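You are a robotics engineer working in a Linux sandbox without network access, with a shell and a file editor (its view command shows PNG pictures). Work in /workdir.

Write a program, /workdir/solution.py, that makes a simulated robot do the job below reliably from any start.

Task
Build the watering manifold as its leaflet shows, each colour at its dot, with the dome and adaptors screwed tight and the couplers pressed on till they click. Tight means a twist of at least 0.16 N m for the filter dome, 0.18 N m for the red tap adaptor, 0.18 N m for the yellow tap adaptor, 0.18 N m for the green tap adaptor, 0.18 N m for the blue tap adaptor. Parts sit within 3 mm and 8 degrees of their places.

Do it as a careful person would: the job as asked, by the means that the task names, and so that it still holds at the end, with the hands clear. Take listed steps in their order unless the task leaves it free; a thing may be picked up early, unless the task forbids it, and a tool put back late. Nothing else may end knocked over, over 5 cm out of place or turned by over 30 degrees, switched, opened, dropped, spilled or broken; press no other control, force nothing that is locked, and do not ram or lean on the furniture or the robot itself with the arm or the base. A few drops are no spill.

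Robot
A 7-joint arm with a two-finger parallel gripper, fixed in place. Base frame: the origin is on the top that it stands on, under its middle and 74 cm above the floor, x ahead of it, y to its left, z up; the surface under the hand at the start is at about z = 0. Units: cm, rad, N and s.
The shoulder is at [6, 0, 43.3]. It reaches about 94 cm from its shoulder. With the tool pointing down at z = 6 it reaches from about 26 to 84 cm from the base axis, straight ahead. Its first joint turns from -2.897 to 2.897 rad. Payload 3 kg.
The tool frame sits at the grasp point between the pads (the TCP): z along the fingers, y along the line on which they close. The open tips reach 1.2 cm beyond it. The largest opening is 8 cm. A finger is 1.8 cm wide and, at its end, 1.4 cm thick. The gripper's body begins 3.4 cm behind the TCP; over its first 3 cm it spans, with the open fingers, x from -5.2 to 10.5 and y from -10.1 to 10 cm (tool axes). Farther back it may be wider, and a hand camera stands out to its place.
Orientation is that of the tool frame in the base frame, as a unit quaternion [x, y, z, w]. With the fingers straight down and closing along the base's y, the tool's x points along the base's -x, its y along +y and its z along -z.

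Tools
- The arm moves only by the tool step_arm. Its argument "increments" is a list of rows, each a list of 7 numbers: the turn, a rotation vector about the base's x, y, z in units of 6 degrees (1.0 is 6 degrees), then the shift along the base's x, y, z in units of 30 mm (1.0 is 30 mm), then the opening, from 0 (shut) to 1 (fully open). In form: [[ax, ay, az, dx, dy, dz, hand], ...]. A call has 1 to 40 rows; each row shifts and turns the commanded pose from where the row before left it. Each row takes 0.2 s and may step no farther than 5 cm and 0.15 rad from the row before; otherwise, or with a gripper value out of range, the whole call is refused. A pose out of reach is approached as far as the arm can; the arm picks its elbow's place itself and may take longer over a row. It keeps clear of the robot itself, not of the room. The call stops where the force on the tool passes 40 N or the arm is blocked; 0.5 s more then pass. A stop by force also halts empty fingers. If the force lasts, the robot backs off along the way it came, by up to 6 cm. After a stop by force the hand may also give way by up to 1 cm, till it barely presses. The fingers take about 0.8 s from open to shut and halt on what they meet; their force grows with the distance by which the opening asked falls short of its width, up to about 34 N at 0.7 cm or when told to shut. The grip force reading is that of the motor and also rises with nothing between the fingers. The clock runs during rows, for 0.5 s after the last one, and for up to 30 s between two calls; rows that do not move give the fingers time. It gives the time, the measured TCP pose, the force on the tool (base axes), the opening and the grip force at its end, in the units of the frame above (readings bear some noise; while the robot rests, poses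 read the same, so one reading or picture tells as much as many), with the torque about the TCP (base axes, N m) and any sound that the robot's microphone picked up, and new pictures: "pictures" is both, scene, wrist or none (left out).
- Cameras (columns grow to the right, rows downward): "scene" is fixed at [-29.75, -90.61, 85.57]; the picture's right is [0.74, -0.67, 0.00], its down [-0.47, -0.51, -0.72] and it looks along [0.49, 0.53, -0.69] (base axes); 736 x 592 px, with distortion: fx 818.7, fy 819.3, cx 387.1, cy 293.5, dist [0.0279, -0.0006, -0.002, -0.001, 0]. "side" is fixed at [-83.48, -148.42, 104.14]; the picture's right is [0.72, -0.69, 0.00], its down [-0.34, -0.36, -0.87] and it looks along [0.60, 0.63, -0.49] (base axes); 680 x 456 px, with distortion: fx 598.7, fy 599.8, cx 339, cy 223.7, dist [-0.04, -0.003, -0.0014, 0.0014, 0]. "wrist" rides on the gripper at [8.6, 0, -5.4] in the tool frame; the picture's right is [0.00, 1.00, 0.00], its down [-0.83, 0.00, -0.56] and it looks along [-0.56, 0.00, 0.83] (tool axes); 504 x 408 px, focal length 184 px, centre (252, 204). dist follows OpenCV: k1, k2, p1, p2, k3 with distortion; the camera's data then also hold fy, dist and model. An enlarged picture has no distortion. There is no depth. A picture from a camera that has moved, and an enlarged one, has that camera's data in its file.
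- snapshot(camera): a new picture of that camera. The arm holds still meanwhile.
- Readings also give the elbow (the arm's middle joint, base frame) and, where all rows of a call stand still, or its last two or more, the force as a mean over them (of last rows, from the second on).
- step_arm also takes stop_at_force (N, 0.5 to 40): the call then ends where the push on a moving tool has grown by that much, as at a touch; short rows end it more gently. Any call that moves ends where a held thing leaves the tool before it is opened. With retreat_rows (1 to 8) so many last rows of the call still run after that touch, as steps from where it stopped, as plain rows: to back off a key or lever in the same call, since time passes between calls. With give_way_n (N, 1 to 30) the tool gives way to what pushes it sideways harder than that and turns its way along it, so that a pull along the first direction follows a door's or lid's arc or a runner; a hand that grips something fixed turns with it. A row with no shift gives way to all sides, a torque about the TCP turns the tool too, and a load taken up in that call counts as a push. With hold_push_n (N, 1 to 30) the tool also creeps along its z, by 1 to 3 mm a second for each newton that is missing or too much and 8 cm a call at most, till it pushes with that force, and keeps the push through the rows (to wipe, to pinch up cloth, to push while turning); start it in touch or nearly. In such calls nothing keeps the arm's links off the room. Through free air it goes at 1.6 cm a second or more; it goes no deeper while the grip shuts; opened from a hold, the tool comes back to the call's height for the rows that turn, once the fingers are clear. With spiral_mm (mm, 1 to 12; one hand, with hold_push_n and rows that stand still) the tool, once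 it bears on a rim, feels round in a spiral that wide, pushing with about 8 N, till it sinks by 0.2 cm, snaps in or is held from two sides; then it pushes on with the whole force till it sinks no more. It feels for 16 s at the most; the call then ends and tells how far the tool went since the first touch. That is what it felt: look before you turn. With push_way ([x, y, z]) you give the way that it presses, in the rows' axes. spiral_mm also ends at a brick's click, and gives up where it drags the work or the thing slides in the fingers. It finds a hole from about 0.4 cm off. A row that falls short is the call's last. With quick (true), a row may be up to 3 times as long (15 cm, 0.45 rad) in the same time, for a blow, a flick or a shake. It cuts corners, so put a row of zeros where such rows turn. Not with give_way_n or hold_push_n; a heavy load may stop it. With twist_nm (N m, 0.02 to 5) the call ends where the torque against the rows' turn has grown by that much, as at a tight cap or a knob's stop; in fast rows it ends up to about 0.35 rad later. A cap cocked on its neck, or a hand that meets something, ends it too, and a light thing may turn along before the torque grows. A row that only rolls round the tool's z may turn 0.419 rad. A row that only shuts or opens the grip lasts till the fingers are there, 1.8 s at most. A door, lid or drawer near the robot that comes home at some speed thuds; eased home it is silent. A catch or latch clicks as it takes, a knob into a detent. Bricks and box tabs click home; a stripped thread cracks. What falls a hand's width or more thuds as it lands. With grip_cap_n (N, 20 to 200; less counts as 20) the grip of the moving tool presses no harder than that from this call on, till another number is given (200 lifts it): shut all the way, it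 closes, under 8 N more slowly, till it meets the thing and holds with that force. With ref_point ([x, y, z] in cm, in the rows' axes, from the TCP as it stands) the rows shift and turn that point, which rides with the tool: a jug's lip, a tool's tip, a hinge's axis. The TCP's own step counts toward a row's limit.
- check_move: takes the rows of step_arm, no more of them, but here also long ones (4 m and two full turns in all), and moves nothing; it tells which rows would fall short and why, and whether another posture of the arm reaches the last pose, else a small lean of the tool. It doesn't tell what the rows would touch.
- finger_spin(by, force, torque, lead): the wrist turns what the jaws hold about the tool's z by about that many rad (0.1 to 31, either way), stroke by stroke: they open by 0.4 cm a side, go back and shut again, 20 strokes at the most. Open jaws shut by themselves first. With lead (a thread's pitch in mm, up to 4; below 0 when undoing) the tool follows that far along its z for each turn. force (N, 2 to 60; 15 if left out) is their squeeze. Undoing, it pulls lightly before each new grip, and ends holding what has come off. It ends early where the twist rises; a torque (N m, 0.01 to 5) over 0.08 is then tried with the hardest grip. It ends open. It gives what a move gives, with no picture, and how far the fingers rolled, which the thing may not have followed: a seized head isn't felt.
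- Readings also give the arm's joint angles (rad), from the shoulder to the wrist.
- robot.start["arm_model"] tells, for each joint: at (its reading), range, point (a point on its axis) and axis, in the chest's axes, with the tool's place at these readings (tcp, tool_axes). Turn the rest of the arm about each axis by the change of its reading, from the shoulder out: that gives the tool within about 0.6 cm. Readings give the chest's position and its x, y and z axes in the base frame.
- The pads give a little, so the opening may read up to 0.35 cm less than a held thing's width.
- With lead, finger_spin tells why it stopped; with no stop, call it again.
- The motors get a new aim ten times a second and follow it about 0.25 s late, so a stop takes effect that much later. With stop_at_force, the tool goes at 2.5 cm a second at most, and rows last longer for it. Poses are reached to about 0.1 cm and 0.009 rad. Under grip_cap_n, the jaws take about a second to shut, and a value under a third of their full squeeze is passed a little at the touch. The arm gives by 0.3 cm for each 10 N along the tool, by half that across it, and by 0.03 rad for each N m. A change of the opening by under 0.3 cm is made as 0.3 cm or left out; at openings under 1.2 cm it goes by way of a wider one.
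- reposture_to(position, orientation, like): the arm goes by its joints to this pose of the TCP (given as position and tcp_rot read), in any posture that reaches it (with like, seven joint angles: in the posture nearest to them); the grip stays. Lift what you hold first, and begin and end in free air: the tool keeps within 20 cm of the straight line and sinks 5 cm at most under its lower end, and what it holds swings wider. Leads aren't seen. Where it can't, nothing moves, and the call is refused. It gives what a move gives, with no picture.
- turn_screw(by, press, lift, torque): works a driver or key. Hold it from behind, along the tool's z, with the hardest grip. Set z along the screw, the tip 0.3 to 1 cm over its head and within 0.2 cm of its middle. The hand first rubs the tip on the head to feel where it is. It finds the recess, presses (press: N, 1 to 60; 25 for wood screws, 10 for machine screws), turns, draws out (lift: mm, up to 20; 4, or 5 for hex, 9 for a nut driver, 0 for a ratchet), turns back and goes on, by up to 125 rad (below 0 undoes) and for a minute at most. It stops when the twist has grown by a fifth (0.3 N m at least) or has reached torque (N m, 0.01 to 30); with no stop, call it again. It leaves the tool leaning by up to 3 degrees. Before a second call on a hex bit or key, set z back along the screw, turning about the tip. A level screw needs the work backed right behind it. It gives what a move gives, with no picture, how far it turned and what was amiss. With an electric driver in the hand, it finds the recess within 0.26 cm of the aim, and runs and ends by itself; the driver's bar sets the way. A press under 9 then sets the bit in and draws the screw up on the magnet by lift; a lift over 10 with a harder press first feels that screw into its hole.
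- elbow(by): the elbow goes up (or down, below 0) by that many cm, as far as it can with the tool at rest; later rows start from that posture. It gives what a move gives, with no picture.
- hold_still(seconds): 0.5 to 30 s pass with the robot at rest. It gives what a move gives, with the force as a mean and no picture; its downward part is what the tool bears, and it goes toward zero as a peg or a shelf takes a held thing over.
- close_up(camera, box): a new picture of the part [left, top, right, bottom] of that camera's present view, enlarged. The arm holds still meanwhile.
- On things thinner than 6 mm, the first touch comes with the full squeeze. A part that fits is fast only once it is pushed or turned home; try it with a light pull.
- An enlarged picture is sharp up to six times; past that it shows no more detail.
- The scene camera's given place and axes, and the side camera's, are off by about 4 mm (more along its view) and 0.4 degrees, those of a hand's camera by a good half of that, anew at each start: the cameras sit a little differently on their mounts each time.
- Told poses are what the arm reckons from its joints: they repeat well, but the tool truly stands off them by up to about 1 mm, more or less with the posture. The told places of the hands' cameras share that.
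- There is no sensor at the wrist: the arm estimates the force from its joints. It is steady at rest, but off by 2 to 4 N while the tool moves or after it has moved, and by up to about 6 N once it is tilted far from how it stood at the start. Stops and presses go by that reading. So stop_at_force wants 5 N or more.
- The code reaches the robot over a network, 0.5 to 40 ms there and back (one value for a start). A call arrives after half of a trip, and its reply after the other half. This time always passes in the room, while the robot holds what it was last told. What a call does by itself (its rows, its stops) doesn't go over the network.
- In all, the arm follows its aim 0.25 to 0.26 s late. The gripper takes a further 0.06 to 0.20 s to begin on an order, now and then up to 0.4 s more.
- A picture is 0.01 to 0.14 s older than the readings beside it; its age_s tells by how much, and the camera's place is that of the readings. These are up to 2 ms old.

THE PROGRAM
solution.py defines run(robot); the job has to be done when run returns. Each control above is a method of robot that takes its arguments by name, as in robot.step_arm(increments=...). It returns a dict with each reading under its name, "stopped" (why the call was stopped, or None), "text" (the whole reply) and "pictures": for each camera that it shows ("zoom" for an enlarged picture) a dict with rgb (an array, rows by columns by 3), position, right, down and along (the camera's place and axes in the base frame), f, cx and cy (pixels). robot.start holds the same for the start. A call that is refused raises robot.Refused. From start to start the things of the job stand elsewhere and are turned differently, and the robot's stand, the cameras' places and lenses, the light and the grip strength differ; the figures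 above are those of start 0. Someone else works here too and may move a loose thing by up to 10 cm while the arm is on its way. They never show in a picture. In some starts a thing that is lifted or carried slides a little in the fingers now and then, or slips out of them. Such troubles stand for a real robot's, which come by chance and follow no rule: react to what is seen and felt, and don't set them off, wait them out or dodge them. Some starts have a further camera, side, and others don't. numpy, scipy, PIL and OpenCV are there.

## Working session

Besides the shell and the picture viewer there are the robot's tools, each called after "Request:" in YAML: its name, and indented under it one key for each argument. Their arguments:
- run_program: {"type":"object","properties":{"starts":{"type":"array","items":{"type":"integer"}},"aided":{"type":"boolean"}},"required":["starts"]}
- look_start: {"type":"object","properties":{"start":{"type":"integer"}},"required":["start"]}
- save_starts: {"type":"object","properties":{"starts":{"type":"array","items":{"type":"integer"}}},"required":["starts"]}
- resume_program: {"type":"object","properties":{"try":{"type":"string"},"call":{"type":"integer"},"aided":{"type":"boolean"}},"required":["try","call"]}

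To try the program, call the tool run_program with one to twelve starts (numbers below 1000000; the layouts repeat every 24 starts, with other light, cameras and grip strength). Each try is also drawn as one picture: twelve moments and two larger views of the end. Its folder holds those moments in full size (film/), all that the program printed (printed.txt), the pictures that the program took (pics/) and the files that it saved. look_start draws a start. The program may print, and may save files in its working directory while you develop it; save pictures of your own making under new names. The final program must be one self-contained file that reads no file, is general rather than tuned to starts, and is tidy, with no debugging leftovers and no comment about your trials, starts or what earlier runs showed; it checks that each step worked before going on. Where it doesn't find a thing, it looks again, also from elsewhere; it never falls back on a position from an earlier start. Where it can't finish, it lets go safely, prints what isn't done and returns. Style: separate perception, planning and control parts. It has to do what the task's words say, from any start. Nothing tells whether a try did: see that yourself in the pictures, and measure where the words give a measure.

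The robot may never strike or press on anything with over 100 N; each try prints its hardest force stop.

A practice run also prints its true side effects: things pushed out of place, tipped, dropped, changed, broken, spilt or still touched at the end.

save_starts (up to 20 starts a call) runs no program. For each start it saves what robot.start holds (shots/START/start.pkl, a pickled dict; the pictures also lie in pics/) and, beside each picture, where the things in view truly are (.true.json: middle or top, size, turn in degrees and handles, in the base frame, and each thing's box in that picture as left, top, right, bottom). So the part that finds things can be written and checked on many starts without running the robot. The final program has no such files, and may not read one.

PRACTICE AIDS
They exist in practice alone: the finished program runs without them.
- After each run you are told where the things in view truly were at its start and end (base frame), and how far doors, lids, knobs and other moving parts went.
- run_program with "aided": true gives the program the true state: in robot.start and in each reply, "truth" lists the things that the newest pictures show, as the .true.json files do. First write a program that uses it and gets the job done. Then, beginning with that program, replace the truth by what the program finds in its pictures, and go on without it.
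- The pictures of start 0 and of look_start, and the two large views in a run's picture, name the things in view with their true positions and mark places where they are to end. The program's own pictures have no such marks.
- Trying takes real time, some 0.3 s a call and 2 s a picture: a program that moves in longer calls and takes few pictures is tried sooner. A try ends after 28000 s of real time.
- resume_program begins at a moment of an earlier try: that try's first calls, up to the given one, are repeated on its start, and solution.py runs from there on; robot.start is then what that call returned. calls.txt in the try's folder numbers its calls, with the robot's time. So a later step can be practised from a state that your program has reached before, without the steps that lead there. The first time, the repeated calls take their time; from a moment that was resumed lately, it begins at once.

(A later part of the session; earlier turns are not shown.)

```bash
cd /workdir/dev; cat src/32_plans.py src/50_driver.py
```

```text
# ======================================================================================
# Planning: grasps
# ======================================================================================

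DOWN = np.diag([-1.0, 1.0, -1.0])
YAWS = np.radians(np.arange(0, 360, 15))
PAD_CENTRE = 0.32       # beyond the TCP
LIFT = 6.5              # of the hand over the pose in which it grasps or lets go
UPRIGHT = 0.12          # a part that is tilted less stands upright
STROKE = np.pi / 2      # of the hand as it screws


@dataclass
class Grasps:
    """Tool poses that take hold of a part, with what each costs and the opening that they need."""
    tools: np.ndarray
    costs: np.ndarray
    opening: float
    tilt: float = None      # of the part's axis when it is set down; None if it is set down as it lay


def open_for(shape):
    return 2 * shape.radius + 2.0


def release_for(shape):
    return 2 * shape.radius + 0.9


def height_cost(tools, opening):
    """What it costs to have the hand so near the bench; infinite where it would touch."""
    lowest = (tools[..., 2, :3] @ np.vstack(hand_pieces(opening)).T).min(axis=-1) + tools[..., 2, 3]
    return np.where((lowest > 0.14) & (tools[..., 2, 2] < -0.5), cramped(lowest, 0.6), np.inf)


def grasp_cost(part, tools, opening):
    """What it costs to have the open hand so near the part and the bench, and so far from plumb."""
    costs = height_cost(tools, opening) + 2 * (1 + tools[..., 2, 2]) + 6 * tools[..., 2, 1] ** 2
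    room = hand_clearance(tools[np.isfinite(costs)], opening, part.solids())
    costs[np.isfinite(costs)] += np.where(room > 0.25, cramped(room, 0.8), np.inf)
    return costs


def best_of_rows(tools, costs):
    best = np.arange(len(tools)), costs.argmin(axis=1)
    return tools[best], costs[best]


def top_grasps(part):
    tools = pose(spin(Z, YAWS) @ DOWN, carry(part.pose, (0, 0, part.shape.hold)))
    return Grasps(tools, np.zeros(len(tools)), open_for(part.shape))


def pads_on(part, bottom, top, turns):
    """Tool poses (turns, places, 4, 4) with the pads on a stretch of a part, and a cost for being off its middle."""
    rim = min(0.7, (top - bottom) / 2)
    heights = np.linspace(bottom + rim, top - rim, int((top - bottom) / 0.6) + 1)
    heights, rises = np.array(list(product(np.r_[heights, top - rim + np.array([0.25, 0.5])], (0, 0.2, 0.4, 0.55)))).T
    pads = heights[:, None] * part.axis + rises[:, None] * Z
    off = np.linalg.norm(pads - np.clip(pads @ part.axis, bottom + rim, top - rim)[:, None] * part.axis, axis=-1)
    pads = part.pose[:3, 3] + pads[off < 0.62]
    return pose(turns[:, None], pads - PAD_CENTRE * turns[:, None, :, 2]), 3 * off[off < 0.62] ** 2


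def setting_down(part, tools, tilt):
    """For each grasp, the tool's pose that sets the part down over the origin with its axis at a tilt."""
    if tilt is None:
        return shifted(tools, -part.middle * (1, 1, 0) - carry(part.pose, part.shape.hull)[:, 2].min() * Z)
    held = inverse(tools) @ part.pose
    pitch = np.arctan2(held[..., 0, 2], -held[..., 2, 2])
    turns = DOWN @ spin(Y, pitch - np.where(pitch < 0, -tilt, tilt))
    middle = turns @ carry(held, [part.shape.middle])[..., 0, :, None]
    return pose(turns, carry(part.shape.resting((0, 0), tilt, 0), part.shape.middle) - middle[..., 0])


def standing_at(place, held, tool):
    """The pose, turned as little as may be from the given one, in which the tool stands a held part on a place."""
    turn = tool[:3, :3] @ spin(Y, np.arctan2(held.axis[0], -held.axis[2]))
    return pose(turn, place - turn @ held.pose[:3, 3])


def side_grasps(part):
    """Grasps square across the barrel, for each tilt at which they can set the part down, the most upright first."""
    turns = part.pose[:3, :3] @ np.array([spin(Z, roll) @ DOWN @ spin(Y, pitch) for roll, pitch in product(
        np.radians(np.arange(0, 360, 10)), np.radians(np.arange(-180, 180, 9)))])
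    tools, costs = pads_on(part, *part.shape.barrel, turns[(turns[:, 2, 2] < -0.5) & (np.abs(turns[:, 2, 1]) < 0.4)])
    opening = open_for(part.shape)
    costs = costs + grasp_cost(part, tools, opening)
    for tilt in np.radians(part.shape.rests):
        puts = setting_down(part, tools, tilt)
        grasps = Grasps(*best_of_rows(tools, costs + height_cost(puts, opening) + 2 * (1 + puts[..., 2, 2])), opening, tilt)
        if tilt < part.tilt + 0.8 and np.isfinite(grasps.costs).any():
            yield grasps


def skew_grasps(part):
    """Grasps askew or off centre, the mildest first. They may turn the part, and only serve to get it out of a corner."""
    yaws, pitches, rolls = np.radians(list(product(range(0, 360, 10), range(-54, 55, 18), range(-22, 23, 11)))).T
    turns = spin(Z, yaws) @ DOWN @ spin(Y, pitches) @ spin(X, rolls)
    skews = np.arcsin(np.abs(turns[:, :, 1] @ part.axis))
    narrow, (bottom, top) = open_for(part.shape), part.shape.barrel
    for least, most, opening in ((0, 0.4, narrow), (0, 0.4, narrow + 2), (0.4, 0.8, narrow + 1), (0.8, 2.0, narrow + 3)):
        chosen, opening = (skews >= least) & (skews < most), min(opening, FULL_OPENING)
        if not chosen.any():
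            continue
        tools, costs = pads_on(part, bottom, max(top, part.shape.hold - PAD_CENTRE), turns[chosen])
        tools, costs = best_of_rows(tools, costs + 0.3 * np.linalg.norm(tools[..., :3, 3] - part.middle, axis=-1)
                                    + height_cost(tools, opening))
        asides = np.array([-1, 0, 1]) * (opening - narrow) / 2
        tools = tools[:, None] @ pose(position=asides[:, None] * Y)
        costs = (costs + 3 * skews[chosen])[:, None] + 0.5 * np.abs(asides) + grasp_cost(part, tools, opening)
        yield Grasps(tools.reshape(-1, 4, 4), costs.ravel(), opening)


def next_grasps(part):
    """A few unlike tool poses that would bring a part on."""
    if part.tilt < UPRIGHT:
        return top_grasps(part).tools[::8]
    grasps = next(side_grasps(part), None) or next(skew_grasps(part))
    sides = [np.where((grasps.tools[:, 2, 0] > 0) == camera_up, grasps.costs, np.inf) for camera_up in (True, False)]
    return grasps.tools[[side.argmin() for side in sides]]


# ======================================================================================
# Planning: looks, moves of parts, and the way onto a seat
# ======================================================================================

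@dataclass
class Visit:
    """A pose of the tool down among the things, with the pose and posture above from which it is reached."""
    tool: np.ndarray
    hover: np.ndarray
    joints: np.ndarray
    cost: float

    @property
    def lift(self):
        return self.hover[:3, 3] - self.tool[:3, 3]


@dataclass
class Move:
    """How a part is picked up, and where it is set down; nowhere if it goes on to its seat."""
    part: Part
    opening: float
    pick: Visit
    place: Visit = None


class Planner:
    """Chooses what the hand does, from what is known of the world."""

    ROOM = 0.35

    def __init__(self, kinematics, eyes, world):
        self.kinematics, self.eyes, self.world = kinematics, eyes, world
        self.whim = 0.0     # how much say chance has, so that what has failed is not tried over and over
        self.chance = np.random.default_rng(0)

    def whims(self, count):
        return self.whim * self.chance.random(count)

    def way(self, start, goal, opening, load=None):
        """Postures from start to goal, above whatever may lie on the bench unseen."""
        layer = replace(BENCH_TOP, margin=6.0 if load is None else 0.5)
        way = self.kinematics.way(start, goal, self.world.solids(), layer, opening, load)
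        if way is None:
            raise NoWay('there is no free way for the arm')
        return way

    def reachable(self, strokes, costs, solids, near, pull=0.15, roll=0.0):
        """Visits for those strokes of tool poses, from hover to goal, that the arm can make; the best first."""
        order, visits = np.argsort(costs)[:np.isfinite(costs).sum()], []
        for start in range(0, len(order), 60):
            batch = order[start:start + 60]
            if visits and visits[0].cost < costs[batch[0]] + 0.5:
                break
            joints, strains = self.kinematics.solve(strokes[batch], solids, near, pull, roll)
            visits += [Visit(stroke[-1], stroke[0], postures_along[0], cost) for stroke, postures_along, cost
                       in zip(strokes[batch], joints, costs[batch] + strains) if np.isfinite(cost)]
            visits.sort(key=lambda visit: visit.cost)
        return visits

    def look(self, target, distance, joints, side=None, outline=ring(3.0, 0, 8)):
        """A posture from which the hand camera sees a place, if asked from about a compass side; or None."""
        leans, bearings, distances, yaws = np.array(list(product(
            np.radians((0, -20, 20, -40, 40)), np.radians((5, 20, 35)), (distance, distance + 7), YAWS[::2]))).T
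        turns = spin(Z, yaws) @ DOWN @ spin(Y, leans)
        sights = distances[:, None] * (spin(Y, -bearings) @ Z) + self.eyes.mount[:3, 3]
        tools = pose(turns, target - (turns @ sights[..., None])[..., 0])
        eyes = (tools @ self.eyes.mount)[:, :3, 3]
        costs = (2 * leans) ** 2 + (4 * (angle_between(eyes - target, Z) - 0.4)) ** 2 + 0.1 * (distances - distance)
        if side is not None:
            costs += 2 * wrapped(yaws + np.pi - side) ** 2
        solids = self.world.solids()
        blockers = [solid for solid in [self.world.leaflet()] + self.world.pipework() + BODY
                    if solid.distance(target + outline).min() > 0]
        costs += 12 * hidden(eyes[:, None], target + outline, blockers).mean(axis=1)
        room = hand_clearance(tools, FULL_OPENING, solids + BODY + [replace(BENCH_TOP, margin=6.0)])
        visits = self.reachable(tools[:, None], np.where((room > 3) & (costs < 14), costs, np.inf), solids, joints, 0.4)
        return visits[0].joints if visits else None

    def descents(self, grasps, part, near, picking):
        """Visits to those tool poses that the open hand can come down to, straight down or along its fingers."""
        solids = self.world.solids(without=part)
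        keep = np.flatnonzero(np.isfinite(grasps.costs))
        keep = keep[hand_clearance(grasps.tools[keep], grasps.opening, solids + BODY) > self.ROOM]
        tools, costs = grasps.tools[keep], grasps.costs[keep] + self.whims(len(keep))
        backs = tools[:, :3, 2] / tools[:, 2:3, 2]
        slanted = np.linalg.norm(backs, axis=1) > 1.04
        lifts = LIFT * np.vstack([np.tile(Z, (len(tools), 1)), backs[slanted]])
        tools, costs = np.concatenate([tools, tools[slanted]]), np.r_[costs, costs[slanted] + 1.0]
        ways = shifted(tools[:, None], np.linspace(1, 0, 5)[:, None] * lifts[:, None])
        room = hand_clearance(ways, grasps.opening, solids + BODY).min(axis=1)
        costs = np.where(room > self.ROOM, costs + cramped(room), np.inf)
        if picking:
            costs += self.lifting_cost(part, ways, grasps.opening, solids + BODY)
        return self.reachable(ways[:, [0, -1]], costs, solids, near, pull=0.15 if picking else 0.4)

    def low_hover(self, visit, opening):
        """The visit with its hover at half the height if there is room, so that a part that slips does not fall far."""
        solids, hover = self.world.solids(), (visit.tool + visit.hover) / 2
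        joints = self.kinematics.nearest(visit.joints, hover, solids)
        if joints is None or np.abs(joints - visit.joints).max() > 0.4 or hand_clearance(hover, opening, solids + BODY) < 1.5:
            return visit
        return replace(visit, hover=hover, joints=joints)

    def lifting_cost(self, part, ways, opening, solids):
        """Infinite where the hand would strike the part or the part something else; high where it is out of sight."""
        hull = carry(part.pose, part.shape.hull)
        lifts = ways[:, :, None, :3, 3] - ways[:, -1:, None, :3, 3]
        room = clearance((hull + lifts).reshape(-1, *hull.shape), solids).reshape(ways.shape[:2])
        free = ((room.min(axis=1) > np.minimum(room[:, -1] - 0.1, 0.5))
                & (hand_clearance(ways[:, :-1], opening, part.solids()).min(axis=1) > 0.25))
        eyes = (ways[:, 0] @ self.eyes.mount)[:, None, :3, 3]
        return np.where(free, 5 * hidden(eyes, hull, solids).mean(axis=1), np.inf)

    def move_for(self, part, joints):
        """The move that brings a part nearest to its seat: onto it, upright, or to a better place; or None."""
        if part.tilt < UPRIGHT:
            grasps = top_grasps(part)
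            picks = self.descents(grasps, part, joints, picking=True)
            if picks:
                return Move(part, grasps.opening, picks[0])
        return self.move_aside(part, joints)

    def move_aside(self, part, joints, away_from=None):
        """The move that sets a part down at a free place, as nearly upright as one grasp can; or None."""
        for grasps in chain(side_grasps(part), skew_grasps(part)):
            for pick in self.descents(grasps, part, joints, picking=True)[:2]:
                place = self.place_for(part, grasps, pick, away_from)
                if place:
                    return Move(part, grasps.opening, pick, place)
        return None

    def free_places(self, part, joints, away_from):
        """Places on the bench with room for a part, and their costs; the best first."""
        world = self.world
        spots = level_grid(world.bench, (-44, -42), (44.1, -3), 2.5, 0.0).reshape(-1, 3)
        room = np.min([solid.distance(spots + z * Z) for solid in world.solids(without=part) + BODY for z in (1, 7)],
                      axis=0) - part.shape.length / 2
        reach = np.linalg.norm((spots - SHOULDER)[:, :2], axis=1)
        costs = (cramped(room, 6.0) + np.square(np.maximum(np.abs(reach - 46) - 8, 0) / 6) + self.whims(len(spots))
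                 + 0.04 * np.linalg.norm(spots - tool_pose(joints)[:3, 3], axis=1)
                 + 0.02 * np.linalg.norm(spots - world.manifold[:3, 3], axis=1))
        usable = (room > 1.5) & (away_from is None or np.linalg.norm(spots - away_from, axis=1) > 18)
        order = np.argsort(np.where(usable, costs, np.inf))[:usable.sum()]
        return spots[order], costs[order]

    def place_for(self, part, grasps, pick, away_from=None):
        """A visit that sets a part down where its next grasp is easy, or None."""
        put = setting_down(part, pick.tool, grasps.tilt)
        onward = next_grasps(replace(part, pose=put @ inverse(pick.tool) @ part.pose))
        spots, costs = self.free_places(part, pick.joints, away_from)
        for batch in (slice(0, 24, 3), slice(24, 96, 8), slice(96, None, 16)):
            frames = pose(spin(Z, YAWS), spots[batch, None]).reshape(-1, 4, 4)
            prospects = np.minimum(self.prospects(frames[:, None] @ onward, part), 12 if batch.stop is None else np.inf)
            places = Grasps(frames @ put, np.repeat(costs[batch], len(YAWS)) + prospects, grasps.opening)
            visits = self.descents(places, part, pick.joints, picking=False)
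            if visits:
                return visits[0]
        return None

    def prospects(self, tools, part):
        """For each row of tool poses, the cost of the easiest."""
        flat, solids = tools.reshape(-1, 4, 4), self.world.solids(without=part)
        room = hand_clearance(flat, open_for(part.shape), solids + BODY)
        costs = np.where(room > 1.2, cramped(room, 3.0), np.inf)
        costs[room > 1.2] += 1.5 * self.kinematics.solve(flat[room > 1.2, None], solids)[1]
        return costs.reshape(tools.shape[:2]).min(axis=1)

    def seat_visit(self, seat, joints):
        """The way down onto a seat, with room for a whole stroke if it is screwed, from a hover that shows the dots.

        The hover is turned against the pose on the seat by as much as that takes."""
        world, solids = self.world, self.world.solids(without=seat)
        tools = top_grasps(world.on_seat(seat)).tools
        hovers = shifted(tools, (max(world.tallest(), seat.mouth) + 2.0 - seat.home) * Z)
        stroke = STROKE if seat.fastening == 'screw' else 0.0
        room = hand_clearance(tools[:, None] @ pose(spin(Z, np.linspace(0, stroke, 13))), release_for(seat.shape),
                              solids + BODY).min(axis=1)
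        dots = np.array([len(self.dots_in_view(hover, seat.shape)) for hover in hovers])
        turns = wrapped(YAWS[:, None] - YAWS)
        views = np.where((dots >= 2) & (turns > -0.01) & (turns < stroke + 0.01), 0.7 * (4 - dots) + 0.2 * turns, np.inf)
        costs = np.where(room > 0.15, cramped(room, 1.2) + views.min(axis=1), np.inf) + self.whims(len(tools))
        visits = self.reachable(np.stack([hovers, tools], axis=1), costs, solids, joints, roll=stroke + 0.3)
        if not visits:
            raise Trouble('the hand cannot get at the seat')
        best = np.abs(tools - visits[0].tool).sum(axis=(1, 2)).argmin()
        posture = visits[0].joints + np.eye(7)[6] * turns[best, views[best].argmin()]
        return replace(visits[0], hover=tool_pose(posture), joints=posture)

    def dots_in_view(self, tool, shape):
        """The numbers of the dots that the hand camera sees whole while the hand holds a part from above."""
        view = self.eyes.expected(tool)
        held = Part(shape, None, tool @ pose(DOWN, (0, 0, shape.hold)))
        rims = carry(self.world.manifold, DOTS[:, None] + ring(DOT_RADIUS + 0.3, 0.05, 8))
        blockers = held.solids(0.2) + hand_solids(tool, 2 * shape.radius) + self.world.pipework()
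        return np.flatnonzero((view.shows(rims, 4) & ~hidden(view.eye, rims, blockers)).all(axis=1))


# ======================================================================================
# Control
# ======================================================================================

ROW_TIME = 0.2
ROW_SHIFT = 3.0
ROW_TURN = np.radians(6)
STILL = np.zeros(6)


def line_rows(start, goal, speed):
    """Rows that lead straight from one pose to another."""
    shift, turn = goal[:3, 3] - start[:3, 3], turn_between(start, goal)
    count = min(int(max(np.linalg.norm(shift) / (speed * ROW_TIME), np.linalg.norm(turn) / 0.1)) + 1, 40)
    return [np.r_[turn / ROW_TURN, shift / ROW_SHIFT] / count] * count


def roll_rows(tool, angle):
    """Rows that only roll the tool round its own z."""
    count = int(abs(angle) / 0.27) + 1
    return [np.r_[tool[:3, 2] * angle / ROW_TURN, 0, 0, 0] / count] * count


class Driver:
    """Moves the arm and the fingers, and keeps the newest readings."""

    def __init__(self, robot):
        self.robot = robot
        self.sounds = ''
        self.note(robot.start)
        self.opening = self.width

    def note(self, reply, aim=None):
        """Take in a reply; `aim` is the commanded pose, from which the next rows count."""
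        self.reply = reply
        self.sounds += str(reply.get('heard') or '')
        self.tool = pose(Rotation.from_quat(reply['tcp_rot']).as_matrix(), reply['position'])
        self.joints = np.array(reply['joint angles'], float)
        self.force = np.array(reply.get('mean force', reply['force']), float)
        self.twist = float(reply['wrist_torque'][2])
        self.width = float(reply['width'])
        self.aim = aim if aim is not None and not reply['stopped'] else self.tool
        return reply['stopped']

    def step(self, rows, aim, openings=None, **options):
        """Run rows, at the present opening or at one for each; returns why they were stopped, or None."""
        openings = openings or [self.opening] * len(rows)
        self.opening = openings[-1]
        increments = np.column_stack([rows, np.clip(np.array(openings) / FULL_OPENING, 0, 1)])
        try:
            return self.note(self.robot.step_arm(increments=increments.tolist(), **options), aim)
        except self.robot.Refused as refusal:
            raise Trouble(f'a move was refused: {refusal}') from None

    def rest(self, rows=1):
        self.step([STILL] * rows, self.aim)

    def set_opening(self, opening, **options):
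        self.step([STILL], self.aim, [opening], **options)

    def move(self, goal, speed=10.0, **options):
        shift = goal[:3, 3] - self.aim[:3, 3]
        stopped = self.step(line_rows(self.aim, goal, speed), goal, **options)
        if stopped and "on the row's line" in self.reply['text']:
            self.aim = shifted(goal, unit(shift) * ((self.tool[:3, 3] - goal[:3, 3]) @ unit(shift)))
        return stopped

    def roll(self, angle, **options):
        return self.step(roll_rows(self.aim, angle), self.aim @ pose(spin(Z, angle)), **options)

    def follow(self, way, longest_turn=1.6, longest_shift=np.inf):
        """Go through postures, in legs short enough to stay close to the checked way."""
        for start, goal in zip([self.joints] + way, way):
            shift = Kinematics.length(tool_pose(np.linspace(start, goal, 12))[:, :2, 3])
            legs = int(max(np.abs(goal - start).max() / longest_turn, shift / longest_shift)) + 1
            postures_along = np.linspace(start, goal, legs + 1)
            for leg in zip(postures_along, postures_along[1:]):
                stopped = self.go_by_joints(*leg)
                if stopped:
                    raise Trouble(f'the arm was stopped on its way: {stopped}')

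    def go_by_joints(self, start, goal):
        """Where the arm will not take the goal's posture, the tool goes the same way in postures of its choice."""
        tool = tool_pose(goal)
        try:
            return self.note(self.robot.reposture_to(
                position=tool[:3, 3].tolist(), like=goal.tolist(),
                orientation=Rotation.from_matrix(tool[:3, :3]).as_quat().tolist()), tool)
        except self.robot.Refused:
            tools = tool_pose(np.linspace(start, goal, int(np.abs(goal - start).max() / 0.25) + 2)[1:])
            return next(filter(None, map(self.move, tools)), None)
```

```bash
cd /workdir/dev; cat src/51_hand.py src/55_scout.py
```

```text
class Hand(Driver):
    """What the robot does by feel."""

    TOUCH = 6.0         # N
    GIVE = 0.03         # cm a newton along the tool; half of that across it
    PITCH = 0.2         # of the threads
    STROKES_HOME = 12   # that it takes to run a part down its thread

    def __init__(self, robot):
        super().__init__(robot)
        self.held = None    # the part in the fingers, in the tool's frame
        self.taken_at = 0.0  # the width at which it was taken

    def take(self, part):
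        self.held, self.taken_at = part, self.width

    def has_slid(self):
        return abs(self.width - self.taken_at) > 0.3

    def travel(self, planner, joints):
        """Go to a posture; with a part in short legs, so that it is not flung if it slips."""
        load = self.held and carry(self.held.pose, self.held.shape.hull)
        try:
            self.follow(planner.way(self.joints, joints, round(self.width, 1), load), *(0.5, 4.0) * bool(self.held))
            self.rest()
        finally:
            self.check_hold()

    def go(self, goal, speed=10.0):
        """A straight move on which nothing should be met."""
        stopped = self.move(goal, speed)
        self.check_hold()
        if stopped:
            raise Trouble(f'the hand was stopped: {stopped}')

    def rise(self, height):
        self.go(shifted(self.aim, max(height - self.aim[2, 3], 0) * Z))

    def check_hold(self):
        if self.held and (self.width < 0.4 or 'left the tool' in str(self.reply['stopped'])):
            self.held = None
            raise Trouble('the part slipped out of the fingers')

    def touch(self, goal, expected=0.0):
        """Move gently till something is met, within `expected` of the goal if all is well. Returns the way left."""
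        left = np.inf
        while self.move(goal, 2.5, stop_at_force=self.TOUCH):
            self.check_hold()
            before, left = left, np.linalg.norm(goal[:3, 3] - self.tool[:3, 3])
            if left < expected or before - left < 0.25:
                return left
        self.check_hold()
        return 0.0

    def shut_on(self, shape):
        self.set_opening(0.0, grip_cap_n=shape.squeeze)
        self.await_grip(shape)

    def await_grip(self, shape):
        for _ in range(2):
            if self.width > 2 * shape.radius + 0.1:
                self.rest(3)

    def let_go(self, opening):
        self.held = None
        self.set_opening(opening)

    def regrip(self, tool, shape):
        """Open, move and roll to a pose nearby, and take hold of the part there."""
        self.held = None
        angle = turn_between(self.aim, tool) @ tool[:3, 2]
        rows = [STILL] + line_rows(self.aim, tool @ pose(spin(Z, -angle)), 4.0) + roll_rows(tool, angle) + [STILL] * 2
        self.step(rows, tool, [release_for(shape)] * (len(rows) - 1) + [0.0], grip_cap_n=shape.squeeze)
        self.await_grip(shape)
        if np.abs(inverse(tool) @ self.tool - pose()).max() > 0.4 or not shape.fits_grip(self.width):
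            raise Trouble('the fingers do not find the part on its seat')

    def feel_for_bore(self, reach_mm):
        self.step([STILL] * 3, None, hold_push_n=8.0, spiral_mm=reach_mm)
        self.check_hold()

    def press(self, until):
        """Push down in steps, yielding sideways, till `until` holds or the push is as hard as the arm allows."""
        self.rest(2)
        idle, push, start = self.force, 0.0, self.aim
        while not until(push) and push < 33 and start[2, 3] - self.aim[2, 3] < 3:
            sideways = (self.force - idle) * (1, 1, 0) * self.GIVE / 3
            if self.move(shifted(self.aim, sideways - min(0.2, (36 - push) * self.GIVE) * Z)):
                break
            push = self.force[2] - idle[2]
        self.move(self.tool)

    def shove(self):
        """A push that ends at the arm's own force limit."""
        self.move(shifted(self.aim, -2.5 * Z), 0.6)
        self.move(self.tool)

    def resists_pull(self):
        self.rest(2)
        start, idle = self.aim, self.force
        self.move(shifted(start, 14 * self.GIVE * Z))
        self.rest(2)
        pull = idle[2] - self.force[2]
        self.move(start)
        return pull > 7

    def screw(self, home, seat):
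        """Run a part down its thread and on till the fingers slip on it; whether the twist then shows it tight.

        `home` is the tool's pose at the start of a stroke once the part is home."""
        self.let_go(release_for(seat.shape))
        if np.linalg.norm((self.tool - self.aim)[:3, 3]) > 0.15:
            self.aim = self.tool
        idle, twists = [], []
        for count in range(self.STROKES_HOME + 10):
            left = max(self.STROKES_HOME - count - 1, 0) * STROKE * self.PITCH / (2 * np.pi)
            self.regrip(shifted(home, left * Z), seat.shape)
            if count < self.STROKES_HOME:
                self.roll(STROKE, twist_nm=0.5)
                idle.append(self.twist)
                continue
            for _ in range(6):
                self.roll(STROKE / 6)
                twists.append(self.twist - np.median(idle))
                if len(twists) >= 9 and np.mean(twists[-9:]) > seat.twist and max(twists[-9:]) > 1.5 * seat.twist:
                    return True
        return False


# ======================================================================================
# The job
# ======================================================================================

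SURE = 0.38         # the least match at which a fit is believed
SURVEY = ((-28, -8), (-28, -30), (0, -30), (28, -30), (28, -8))


def first_sight(robot, eyes, hand, kinematics):
    """A rough world, from the start's pictures or else from a look all round."""
    views = [View.of(picture) for picture in robot.start['pictures'].values()]
    for roll in (None, *np.linspace(kinematics.low[6] + 0.3, kinematics.high[6] - 0.3, 5)):
        if roll is not None:
            hand.follow([np.r_[hand.joints[:6], roll]])
            hand.rest()
            views = eyes.fixed() + [eyes.wide()]
        manifold = find_manifold(views)
        if manifold is not None:
            return World(manifold, find_bench(views, manifold))
    raise Trouble('the manifold is nowhere to be seen')


class Scout:
    """Takes the camera round and keeps the world up to date."""

    def __init__(self, eyes, hand, planner):
        self.eyes, self.hand, self.planner, self.world = eyes, hand, planner, planner.world
        self.grey, self.surveyed = None, False

    def go_look(self, target, distance, **options):
        """Bring the camera over a place; whether that could be done."""
        joints = self.planner.look(target, distance, self.hand.joints, **options)
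        if joints is not None:
            with suppress(NoWay):
                self.hand.travel(self.planner, joints)
                return True
        return False

    def learn_manifold(self):
        """Read the dots from several sides: that gives the seats and the error in the camera's told pose."""
        world = self.world
        for distance in (22, 27, 32, 24, 29):
            wides, closes = zip(*self.views_of_dots(distance))
            votes, sightings = np.zeros((len(DOTS), len(COLOURS))), []
            for view in closes:
                found = find_dots(view, world.manifold, 0.8)
                for number, colour, _ in found:
                    votes[number, COLOURS.index(colour)] += 1
                rims = carry(world.manifold, DOTS[:, None] + ring(DOT_RADIUS + 0.1, 0.05, 12))
                covered = hidden(view.eye, rims, world.pipework()[1:]).any(axis=1)
                sightings.append([(number, pixel) for number, _, pixel in found if not covered[number]])
            colours = [COLOURS[best] for best in votes.argmax(axis=1)]
            if sum(map(len, sightings)) < 8 or len(set(colours)) < len(DOTS) or not votes.any(axis=1).all():
                continue
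            manifold, error, misfit = fit_camera_error(world.manifold, closes, sightings)
            if misfit < 0.1:
                world.manifold, world.seats, self.eyes.error = manifold, seats_in_order(colours), error
                wides = [replace(view, camera=view.camera @ error) for view in wides]
                world.bench = find_bench(wides, manifold)
                beside = carry(manifold, [(x, y, 0) for x in range(-20, 21) for y in (-9, -7.5, 7.5, 9)])
                self.grey = usual_grey(np.array([view.colours(beside) for view in wides]))
                return
        raise Trouble('the dots on the manifold cannot be read')

    def views_of_dots(self, distance):
        """A wide and an enlarged view of the dots from each side, keeping track of the manifold."""
        world, views = self.world, []
        for side in (-1.57, -2.9, -0.25, 1.57):
            middle = carry(world.manifold, DOTS.mean(axis=0))
            if not self.go_look(middle, distance, side=yaw_of(world.manifold) + side, outline=ring(1, 0.3, 4)):
                continue
            wide = self.eyes.wide()
            seen = find_manifold([wide])
            if seen is not None:
                frames = [world.manifold] + [seen @ flat_pose(count * OUTLET_SPACING, 0, 0) for count in (0, -1, 1)]
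                world.manifold = max(frames, key=lambda frame: len(find_dots(wide, frame, 0.5)))
            views.append((wide, self.eyes.close(self.hand.tool, carry(world.manifold, DOTS.mean(axis=0)), 12.5)))
        if not views:
            raise Trouble('the manifold is out of reach')
        return views

    def check_manifold(self, shape):
        """Fit the manifold to the dots under the hand; returns how far it has moved, infinity if that is unsure."""
        def way_to(frame):
            return np.linalg.norm(carry(frame, DOTS) - carry(before, DOTS), axis=1).max()

        world, view = self.world, self.eyes.wide()
        before, colours = world.manifold, [seat.colour for seat in world.seats[-len(DOTS):]]
        for attempt in range(2):
            numbers = self.planner.dots_in_view(self.hand.tool, shape)
            sightings = [(number, pixel) for number, colour, pixel in find_dots(view, world.manifold, 0.5)
                         if number in numbers and colour == colours[number]]
            if len(sightings) >= 2:
                manifold, misfit = fit_manifold(world.manifold, view, sightings)
                if misfit < 0.1:
                    world.manifold = manifold
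                    return way_to(manifold)
            seen = find_manifold([view] + (self.eyes.fixed() if attempt else []), colours)
            world.manifold = before if seen is None else seen
        if way_to(world.manifold) < 2.5:
            world.manifold = before
        return np.inf

    def examine(self, place, shapes, colour, known=None):
        """Look closely at a place, and note the part that is there, if any."""
        world, hand = self.world, self.hand
        others = [part for part in world.loose if np.linalg.norm((part.middle - place)[:2]) > 2.2]
        props = replace(world, loose=others).solids() + BODY
        solids, view = props + hand_solids(hand.tool, hand.width), self.eyes.close(hand.tool, place, 6.5)
        stances = [(shape, tilt, world.level_at(place)) for shape in shapes for tilt in shape.rests]
        part = identify(view, place, stances, colour, solids, known.axis if known else Z)
        missed = [shape for shape in shapes if self.surveyed and world.lacks(shape, colour)]
        if part.match < 0.5 and missed and min(prop.distance(place) for prop in props) < 4:
            stances = list(product(missed, range(0, 181, 15), {0.0, world.level_at(place, reach=3.0)}))
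            leaning = identify(view, place, stances, colour, solids, known.axis if known else Z)
            part = leaning if leaning.match > part.match + 0.12 else part
        if part.match < (SURE / 2 if known and part.lies_like(known) else SURE):
            return None
        world.loose = [other for other in world.loose if np.linalg.norm(other.middle - part.middle) > 1.5 and (
            part.shape is INSERT or other.shape is not part.shape or other.colour != part.colour)] + [part]
        return part

    def recheck(self, part):
        """A known part as it is seen now; it is forgotten if it is gone."""
        self.world.loose = [other for other in self.world.loose if other is not part]
        return self.examine(part.middle, (part.shape,), part.colour, known=part)

    def take_stock(self, near=None):
        """Note the parts in view that are not known yet, and look again at the known ones near a place."""
        world = self.world
        overview = Overview(self.eyes.wide(), world)
        block, whole = overview.block() or (None, False)
        if block and (whole or not world.block):
            world.block = block
        for part in list(world.loose) if near is not None else ():
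            if np.linalg.norm((part.middle - near)[:2]) < 13 and overview.sees(carry(part.pose, part.shape.hull)).all():
                self.recheck(part)
        for spot in overview.spots():
            shapes = [shape for shape in spot.shapes if any(
                seat.shape is shape and seat.colour == spot.colour and not seat.filled for seat in world.seats)]
            if shapes and not any(overview.explains(part, spot) for part in world.loose):
                self.examine(spot.place, shapes, spot.colour)

    def survey(self):
        for x, y in SURVEY:
            if self.go_look(carry(self.world.bench, (x, y, 0)), 36):
                self.take_stock()
        self.surveyed = True
        self.search(self.world.all_known, carry(self.world.bench, (0, -20, 0)))

    def look_round(self, place, side=None):
        if self.go_look(np.array([*place[:2], 1.5]), 30, side=side):
            self.take_stock(near=place)

    def search(self, found, near):
        """Look over the bench, outwards from a place, till `found` holds."""
        world = self.world
        places = level_grid(world.bench, (-42, -48), (43, 9), 14, 0.0).reshape(-1, 3)
        places = places[np.min([solid.distance(places + 8 * Z) for solid in STAND + [world.leaflet()]], axis=0) > 2]
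        places = [near] * 3 + sorted(places, key=lambda place: np.linalg.norm(place - near))
        for count, place in enumerate(places):
            if found():
                return
            self.look_round(place, side=2.2 * count + self.planner.whim)

    def in_hand(self):
        """The held part, in the tool's frame, as it is seen to sit between the pads."""
        hand, held = self.hand, self.hand.held
        view = self.eyes.close(hand.tool, carry(hand.tool, held.middle), held.shape.length / 2 + 1.8)
        return fit_in_hand(view, hand.tool, held, hand.width, self.grey)

    def height_over_seat(self, seat):
        """How far above its home the part on a seat is seen to be; 0 if it cannot be made out."""
        hand, part = self.hand, self.world.on_seat(seat)
        view = self.eyes.close(hand.tool, part.middle, part.shape.length / 2 + 2.5)
        seen = fit_on_seat(view, part, self.world.solids(without=seat) + hand_solids(hand.tool, hand.width), self.grey)
        return (seen.middle[2] - part.middle[2]) * (seen.match > SURE)
```

```bash
cd /workdir/dev; cat src/58_job.py; cat dbg.py drop.py logs.py t40.py sum.sh
```

```text
class Builder:
    """Fills the seats step by step, and starts a part afresh whenever something goes wrong."""

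    TROUBLES = 8        # that a seat may give before it is given up
    MOVES = 6           # of a part before it is on its seat

    def __init__(self, hand, planner, scout):
        self.hand, self.planner, self.scout, self.world = hand, planner, scout, planner.world
        self.last_seen = self.world.manifold[:3, 3]

    def build(self):
        for _, step in groupby(self.world.seats, key=lambda seat: seat.shape):
            waiting = [(seat, 0) for seat in step if not seat.done]
            while waiting:
                seat, troubles = waiting.pop(0)
                self.planner.whim = 0.7 * troubles
                try:
                    self.fill(seat)
                except Trouble as trouble:
                    if troubles >= self.TROUBLES:
                        raise Trouble(f'{seat}: {trouble}') from None
                    self.recover()
                    others_first = troubles % 3 + trouble.weight >= 3
                    waiting.insert(len(waiting) * others_first, (seat, troubles + trouble.weight))

    def fill(self, seat):
        hand = self.hand
        if not seat.filled:
            self.fetch(seat)
        visit = self.approach(seat)
        home, hover = self.world.on_seat(seat).pose[:3, 3], visit.hover[2, 3]
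        grip = pose(visit.tool[:3, :3], home + seat.shape.hold * Z)
        hand.sounds = ''
        if seat.filled:
            self.reach_for(seat, grip, hover)
        elif hand.has_slid():
            raise Trouble('the part has slid in the fingers')
        else:
            hand.held = self.scout.in_hand()
            self.lower(seat, standing_at(home, hand.held, grip), hover)
            grip = grip @ pose(position=(inverse(grip) @ hand.tool)[1, 3] * Y)
        fast = self.fasten(seat, grip)
        hand.let_go(release_for(seat.shape))
        hand.rise(hover + 1)
        if not fast or self.scout.height_over_seat(seat) > 0.7:
            raise Trouble('the part is not home')
        seat.done = True

    def fetch(self, seat):
        """Get a part for this seat into the fingers, upright and held from above."""
        for _ in range(self.MOVES):
            move = self.next_move(seat)
            if self.pick(move):
                if not move.place:
                    return
                self.set_down(move.place, move.opening)
        raise Trouble('the part cannot be stood up')

    def next_move(self, seat):
        """The next move of a part for this seat, or else of a neighbour that is in its way."""
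        self.scout.search(lambda: self.world.parts_for(seat), self.last_seen)
        parts = self.world.parts_for(seat)
        if not parts:
            raise Lost('the part is nowhere to be seen')
        parts.sort(key=lambda part: np.linalg.norm(part.middle - self.world.on_seat(seat).middle))
        moves = (self.planner.move_for(part, self.hand.joints) for part in parts)
        place = parts[0].middle
        neighbours = sorted(self.world.loose, key=lambda part: np.linalg.norm(part.middle - place))[1:4]
        clearing = (self.planner.move_aside(part, self.hand.joints, away_from=place) for part in neighbours
                    if np.linalg.norm(part.middle - place) < 16)
        move = next(filter(None, chain(moves, clearing)), None)
        self.last_seen = move.part.middle if move else place
        if move is None:
            raise Trouble('the part cannot be grasped')
        return move

    def pick(self, move):
        """Take up a part; False if it turns out not to lie as planned."""
        hand, planned = self.hand, move.part
        hand.let_go(move.opening)
        hand.travel(self.planner, move.pick.joints)
        part = self.scout.recheck(planned)
        if not (part and part.lies_like(planned)):
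            return False
        turn = np.arcsin(np.cross(planned.axis, part.axis)[2] / max(np.sin(part.tilt) ** 2, 0.5))
        tool = pose(spin(Z, turn), part.middle) @ shifted(move.pick.tool, -planned.middle)
        lift = move.pick.lift
        hand.go(shifted(tool, 0.85 * lift))
        if hand.touch(tool, expected=0.3) > 0.3:
            hand.go(shifted(tool, lift))
            raise Trouble('the hand met something on its way down')
        hand.shut_on(part.shape)
        on_its_head = not move.place and part.shape is INSERT and INSERT_FOOT < hand.width < INSERT_FOOT + 0.25
        if on_its_head:
            part.pose = part.pose @ pose(DOWN, part.shape.length * Z)
        if on_its_head or hand.width < 0.4 or not (move.place or part.shape.fits_grip(hand.width)):
            hand.let_go(move.opening)
            hand.go(shifted(tool, lift))
            raise Trouble('the fingers did not get the right hold of the part')
        self.world.loose.remove(part)
        held = inverse(hand.tool) @ part.pose
        hand.take(replace(part, pose=shifted(held, -carry(held, part.shape.middle)[1] * Y)))
        hand.go(shifted(tool, self.planner.low_hover(move.pick, move.opening).lift if move.place else lift), speed=6.0)
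        return True

    def set_down(self, visit, opening):
        hand = self.hand
        hand.travel(self.planner, self.planner.low_hover(visit, opening).joints)
        if hand.touch(shifted(visit.tool, -0.8 * Z), expected=1.3) > 2.3 and not hand.has_slid():
            hand.go(visit.hover)
            raise Trouble('the part met something on its way down')
        hand.check_hold()
        part = replace(hand.held, pose=hand.tool @ hand.held.pose)
        tilt = min(np.radians(part.shape.rests), key=lambda rest: abs(rest - part.tilt))
        self.world.loose.append(replace(part, pose=part.shape.resting(part.middle, tilt, np.arctan2(*part.axis[1::-1]))))
        hand.let_go(opening)
        hand.go(shifted(hand.aim, visit.lift))

    def approach(self, seat):
        """Go over a seat, and follow the manifold if it has been moved."""
        for _ in range(4):
            visit = self.planner.seat_visit(seat, self.hand.joints)
            self.hand.travel(self.planner, visit.joints)
            if self.scout.check_manifold(seat.shape) < 1.0:
                return visit
        raise Trouble('the dots cannot be made out')

    def reach_for(self, seat, grip, hover):
        """Take hold again of a part that is on its seat."""
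        hand = self.hand
        hand.let_go(open_for(seat.shape))
        tool = shifted(grip, max(self.scout.height_over_seat(seat), 0) * Z)
        hand.go(shifted(tool, (hover - tool[2, 3]) * Z))
        if hand.touch(tool, expected=0.3) > 0.3:
            raise Trouble('the hand met something on its way down')
        hand.shut_on(seat.shape)
        if not seat.shape.fits_grip(hand.width):
            seat.filled = False
            raise Trouble('the part is not on its seat')

    def lower(self, seat, tool, hover):
        """Bring the held part into its bore or onto its thread; `tool` is the pose in which it would be home."""
        hand = self.hand

        def height():
            return seat.home + hand.tool[2, 3] - tool[2, 3]

        hand.go(shifted(tool, (hover - tool[2, 3]) * Z))
        hand.go(shifted(tool, (seat.mouth + 1.0 - seat.home) * Z))
        hand.touch(shifted(tool, -0.5 * Z), expected=seat.entered - seat.home + 0.5)
        for reach in (4.0, 6.0):
            if seat.entered < height() < seat.mouth + 0.5:
                hand.feel_for_bore(reach)
        if height() > seat.entered:
            hand.rise(hover)
            raise Trouble('the part does not go in')
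        seat.filled, hand.held = True, None

    def fasten(self, seat, grip):
        """Screw or press home the part on a seat; whether that was felt to work."""
        hand = self.hand
        if seat.fastening == 'screw':
            return hand.screw(grip, seat)
        if seat.fastening == 'press':
            on_flange = grip[2, 3] - 0.12
            hand.press(until=lambda push: push > 12)
            hand.set_opening(seat.shape.girth + 0.45)
            hand.press(until=lambda push: push > 30)
            if hand.tool[2, 3] > on_flange:
                hand.shove()
            return hand.tool[2, 3] < on_flange + 0.1
        if seat.fastening == 'click':
            hand.press(until=lambda push: 'snap' in hand.sounds)
            if 'snap' not in hand.sounds:
                hand.shove()
            return 'snap' in hand.sounds or hand.resists_pull()
        return True

    def put_away(self):
        """Set down whatever the hand holds, at a free place."""
        hand = self.hand
        if hand.held:
            part = replace(hand.held, pose=hand.tool @ hand.held.pose)
            tilt = min(np.radians(part.shape.rests), key=lambda rest: abs(rest - part.tilt))
            grasps = Grasps(hand.tool[None], np.zeros(1), open_for(part.shape), tilt)
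            place = self.planner.place_for(part, grasps, Visit(hand.tool, hand.tool, hand.joints, 0.0))
            if place:
                self.set_down(place, grasps.opening)

    def recover(self):
        """Get the hand free and clear, and see how things lie where it was."""
        hand = self.hand
        if hand.held is None and hand.opening == 0:
            self.last_seen = hand.tool[:3, 3]
        with suppress(Trouble):
            self.free_hand()
            self.scout.look_round(self.last_seen)

    def free_hand(self):
        hand = self.hand
        for _ in range(4):
            try:
                self.put_away()
            except Trouble:
                self.last_seen = hand.tool[:3, 3]
            self.planner.whim += 1.0 * bool(hand.held)
        if hand.held:
            self.last_seen = hand.tool[:3, 3]
            hand.touch(shifted(hand.aim, -hand.aim[2, 3] * Z))
        hand.let_go(hand.opening or min(hand.width + 1.0, FULL_OPENING))
        hand.rise(min(hand.tool[2, 3] + LIFT, self.world.tallest() + 3))


def run(robot):
    hand, builder = Hand(robot), None
    eyes, kinematics = Eyes(robot, hand.tool), Kinematics(robot.start['arm_model'])
    try:
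        hand.rise(36)
        planner = Planner(kinematics, eyes, first_sight(robot, eyes, hand, kinematics))
        scout = Scout(eyes, hand, planner)
        scout.learn_manifold()
        scout.survey()
        builder = Builder(hand, planner, scout)
        builder.build()
        print('The manifold is built.')
    except Trouble as trouble:
        left = ', '.join(str(seat) for seat in builder.world.seats if not seat.done) if builder else 'everything'
        print(f'Stopped, because {trouble}. Not done: {left}.')
        if builder:
            with suppress(Trouble):
                builder.free_hand()
    with suppress(Trouble):
        hand.rise(26)


# ---- development harness ----
import pickle, time, traceback
np.set_printoptions(precision=2, suppress=True, linewidth=200)
LIMIT=3600; LOG=[]; NOW={'hand':None,'truth':[]}
def say(*a):
    h=NOW['hand']; line='%6.1f '%(h.reply['time_s'] if h else 0)+' '.join(str(x) for x in a)
    with open('trace.txt','a') as f: f.write(line+'\n')
def short(p): return '%s %s %s t%d m%.2f'%(p.colour or '',p.shape.name.split()[-1],p.middle,round(np.degrees(p.tilt)),p.match)
def true_near(p,middle=None):
    m=p.middle if middle is None else middle
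    T=[t for t in NOW['truth'] if p.shape.name in t['name'] and (p.colour or '') in t['name']]
    return min(T,key=lambda t:np.linalg.norm(t['centre']-m),default=None)
def wrap(owner,name,after=None,before=None):
    old=getattr(owner,name) if not isinstance(owner,dict) else owner[name]
    def new(*a,**k):
        if before: before(*a,**k)
        try: r=old(*a,**k)
        except Trouble as e:
            if not getattr(e,'said',0): e.said=1; say('TROUBLE in',name,':',e,'| tool',NOW['hand'].tool[:3,3],'w',NOW['hand'].width)
            raise
        if after: after(r,*a,**k)
        return r
    if isinstance(owner,dict): owner[name]=new
    else: setattr(owner,name,new)
def keep(tag,view,**k):
    v=replace(view,rgb=cv2.imencode('.jpg',view.rgb.astype(np.uint8),[1,97,cv2.IMWRITE_JPEG_SAMPLING_FACTOR,cv2.IMWRITE_JPEG_SAMPLING_FACTOR_444])[1]).__dict__
    LOG.append(dict(tag=tag,view=v,t=NOW['hand'].reply['time_s'],truth=NOW['truth'],**k)); return len(LOG)-1
def pd(p): return dict(shape=p.shape.name,colour=p.colour,pose=p.pose,match=p.match)
def sd(S): return [(s.pose,s.half,s.margin) for s in S]
def a_identify(r,view,target,stances,colour,solids,likely=Z):
    n=keep('identify',view,likely=likely,target=target,stances=[(s.name,a,b) for s,a,b in stances],shapes=list(dict.fromkeys(s[0].name for s in stances)),colour=colour,solids=sd(solids),level=stances[0][2],part=pd(r)); t=true_near(r)
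    say('  #%d %s'%(n,'identify' if len(stances)<12 else 'LEANING'),short(r),'d%.0f'%np.linalg.norm(view.eye-target),('err %s tilt %d dyaw %.0f'%(r.middle-t['centre'],t['tilt'],np.degrees(wrapped(np.arctan2(r.axis[1],r.axis[0])-np.radians(t['yaw'])))*(5<t['tilt']<175))) if t else '')
def pitch_of(p): return np.degrees(np.arctan2(p.axis[0],-p.axis[2]))
def a_inhand(r,view,tool,held,opening,grey):
    n=keep('hand',view,tool=tool,held=pd(held),opening=opening,grey=grey,part=pd(r)); t=true_near(r,carry(tool,r.middle))
    say('  #%d in hand'%n,'thought',held.middle,'seen',r.middle-held.middle,'pitch %.1f m%.2f w%.2f'%(pitch_of(r),r.match,opening),('true %s tilt %d'%(carry(inverse(tool),t['centre'])-held.middle,t['tilt'])) if t else '')
def a_seat(r,view,part,solids,grey):
    n=keep('seat',view,nominal=pd(part),solids=sd(solids),grey=grey,part=pd(r)); t=true_near(r)
    say('  #%d on seat'%n,r.middle-part.middle,'m%.2f'%r.match,('true %s tilt %d'%(t['centre']-part.middle,t['tilt'])) if t else '')
G=globals()
wrap(Scout,'views_of_dots',lambda r,s,d: say('  #%d..'%[keep('cal',v,manifold=s.world.manifold) for pair in r for v in pair][0],'dots from',d,[len(find_dots(c,s.world.manifold,0.8)) for w,c in r]))
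wrap(G,'identify',a_identify); wrap(G,'fit_in_hand',a_inhand); wrap(G,'fit_on_seat',a_seat)
wrap(G,'fit_manifold',lambda r,m,v,s: say('  manifold',r[0][:3,3],'%.2f'%np.degrees(yaw_of(r[0])),'n',len(s),'misfit %.3f'%r[1]))
wrap(G,'fit_camera_error',lambda r,m,v,s: say('  calibrated',r[0][:3,3],'%.2f'%np.degrees(yaw_of(r[0])),'n',list(map(len,s)),'misfit %.3f'%r[2],r[1][:3,3]))
wrap(Overview,'spots',lambda r,o: say('  #%d overview'%keep('overview',o.view,manifold=o.world.manifold,bench=o.world.bench),len(r),'spots'))
wrap(Scout,'survey',lambda r,s: say('survey:',len(s.world.loose),'parts; block',bool(s.world.block)))
wrap(Scout,'look_round',before=lambda s,p,side=None: say(' look round',p))
wrap(Scout,'check_manifold',lambda r,s,sh: r>0.15 and say('  manifold moved %.2f'%r))
wrap(Builder,'fill',lambda r,s,seat: say('DONE',seat),lambda s,seat: say('SEAT',seat))
wrap(Builder,'next_move',lambda r,s,seat: say(' move',short(r.part),'open',r.opening,'skew %.0f'%np.degrees(np.arcsin(abs(r.pick.tool[:3,1]@r.part.axis))),'z',r.pick.tool[:3,2],'cost %.1f'%r.pick.cost,*(('to',r.place.tool[:3,3],'%.1f'%r.place.cost) if r.place else ())))
wrap(Builder,'pick',lambda r,s,m: say(' picked' if r else ' NOT AS PLANNED','w',s.hand.width))
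wrap(Hand,'touch',lambda r,s,g,expected=0: (r>0 or expected>0.3) and say('  touch left %.2f'%r,'at',s.tool[:3,3],'lateral',(s.tool[:3,3]-g[:3,3])[:2]))
wrap(Hand,'feel_for_bore',lambda r,s,mm: say('  SPIRAL',mm,s.tool[:3,3],str(s.reply['stopped'])[:40],s.force))
wrap(Hand,'press',lambda r,s,until: say('  pressed',s.tool[:3,3],s.sounds))
wrap(Hand,'shove',lambda r,s: say('  SHOVE',s.tool[:3,3],s.sounds))
TW=[]
wrap(Driver,'roll',lambda r,s,*a,**k: TW.append(s.twist))
def a_screw(r,s,home,seat): say('  screwed',r,'free',np.array(TW[:12]),'then',np.array(TW[12:]),'force',s.force); TW.clear()
wrap(Hand,'screw',a_screw)
wrap(Hand,'resists_pull',lambda r,s: say('  PULL',r))
for n in ('set_down','approach','lower','fasten','recover','free_hand','put_away','reach_for','fetch'): wrap(Builder,n)
wrap(Hand,'travel')
def a_note(r,s,reply,aim=None):
    NOW['hand']=s
    st=reply.get('stopped')
    if reply['time_s']>LIMIT: raise KeyError('time guard')
    if st and 'as much as was asked' not in st: 'it sank' in st or say('  STOP',st[:110],s.tool[:3,3],s.joints)
    if reply.get('heard') and 'snap' not in str(reply['heard']): say('  HEARD',reply['heard'])
wrap(Driver,'note',a_note)
class Spy:
    def __init__(s,r): s.r=r; s.start=r.start; s.Refused=r.Refused
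    def __getattr__(s,n):
        f=getattr(s.r,n)
        def g(*a,**k):
            try: r=f(*a,**k)
            except s.r.Refused as e: say('  REFUSED',n,str(e)[:90]); raise
            if r.get('pictures') and 'truth' in r: NOW['truth']=r['truth']
            return r
        return g
plain_run=run
def run(robot):
    t0=time.time()
    try: plain_run(Spy(robot))
    except Exception: say(traceback.format_exc()); print(traceback.format_exc()[-1200:])
    finally:
        pickle.dump(LOG,open('log.pkl','wb')); say('real %.0f s'%(time.time()-t0))


# ---- stress: drop parts on the way ----
DROP={'n':None,'rng':None}
_follow=Driver.follow; _leg=Driver.go_by_joints
def follow(s,way,a=1.6,b=np.inf):
    if DROP['rng'] is None: DROP['rng']=np.random.default_rng(int(abs(s.joints.sum())*1e4))
    R=DROP['rng']; DROP['n']=None
    if getattr(s,'held',None):
        N=sum(int(max(np.abs(g-t).max()/a,Kinematics.length(tool_pose(np.linspace(t,g,12))[:,:2,3])/b))+1 for t,g in zip([s.joints]+way,way))
        top=tool_pose(way[-1])[2,3]>12
        if R.random()<(0.3 if top else 0.2): DROP['n']=int(N*R.random()**(0.7 if top else 1))
        say('  carry legs',N,'vias',len(way)-1,'z',np.array([tool_pose(j)[2,3] for j in [s.joints]+way]))
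    return _follow(s,way,a,b)
def leg(s,a,b):
    if DROP['n'] is not None:
        DROP['n']-=1
        if DROP['n']<0:
            DROP['n']=None; say('  DROP',s.held.shape.name,s.held.colour,s.tool[:3,3]); s.set_opening(min(s.width+2,8)); s.rest(2); s.set_opening(0.0); s.held=None
            raise Trouble('the part slipped out of the fingers (test)')
    return _leg(s,a,b)
Driver.follow=follow; Driver.go_by_joints=leg
from off import *
SH={s.name:s for s in (SCREEN,DOME,INSERT,ADAPTOR,COUPLER)}
def part_of(d): return Part(SH[d['shape']],d['colour'],d['pose'],d['match'])
def solids_of(l): return [Solid(*s) for s in l['solids']]
def read(run):
    L=pickle.load(open(sorted(glob.glob(f'/workdir/runs/{run}*/log.pkl'),key=len)[0] if '/' not in run else run,'rb'))
    for l in L:
        if isinstance(l.get('view'),dict): l['raw']=l.pop('view')
    return L
def view_of(l):
    v=dict(l['raw']); v['rgb']=cv2.imdecode(v['rgb'],1).astype(np.float32); return View(**v)
def show(l,size=300,radius=None,part=None,lines=True):
    v=view_of(l); p=part or part_of(l['part'])
    if l['tag']=='hand' and part is None: p=replace(p,pose=l['tool']@p.pose)
    r=radius or p.shape.length*0.75
    if lines: return draw(v,p,size,r)
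    return np.nan_to_num(v.patch(p.middle,r,size/2/r).rgb).clip(0,255).astype(np.uint8)
if __name__=='__main__':
    import sys
    L=read(sys.argv[1]); N=[int(a) for a in sys.argv[2:]]
    sheet([show(L[n],280,lines=k) for k in (False,True) for n in N],min(len(N),7),'m1.png')
from logs import *
import sys
ims=[]
for run in sys.argv[1:]:
    L=read(run); e=[l for l in L if l['tag']=='overview'][0]
    lf=[t for l in L for t in l['truth'] if t['name']=='leaflet'][0]
    tb=flat_pose(*lf['centre'][:2],np.radians(lf['yaw']))@flat_pose(0,-9.5,0)
    for l in L[:8:2]:
        v=view_of(l); im=v.rgb.astype(np.uint8).copy()
        for b,c in ((tb,(0,255,0)),(e['bench'],(255,0,255))):
            t=np.linspace(0,1,30); o=np.array([((2*a-1)*21,y,0) for y in (0,29.7) for a in t]+[(x,a*29.7,0) for x in(-21,21) for a in t])
            for p in v.project(carry(leaflet_face(b),o)):
                if np.isfinite(p).all(): cv2.circle(im,tuple(int(x) for x in p),1,c,-1)
        ims.append(cv2.resize(im,(400,324)))
from PIL import Image
Image.fromarray(np.vstack([np.hstack(ims[i:i+4]) for i in range(0,len(ims),4)])).save('m1.png')
#!/bin/bash
for d in /workdir/runs/$1*; do echo "== $(basename $d) spirals $(grep -c SPIRAL $d/trace.txt) $(tail -1 $d/trace.txt)"; grep "TROUBLE\|STOP\|HEARD\|REFUSED\|NOT AS\|moved\|SHOVE\|PULL\|screwed False" $d/trace.txt | sed -e 's/stopped in row//' -e 's/the force on the tool passed its limit at/F/' -e 's/(the readings are from after the stop); the[a-z ]*//' | cut -c1-140 | head -${2:-30}; done
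```

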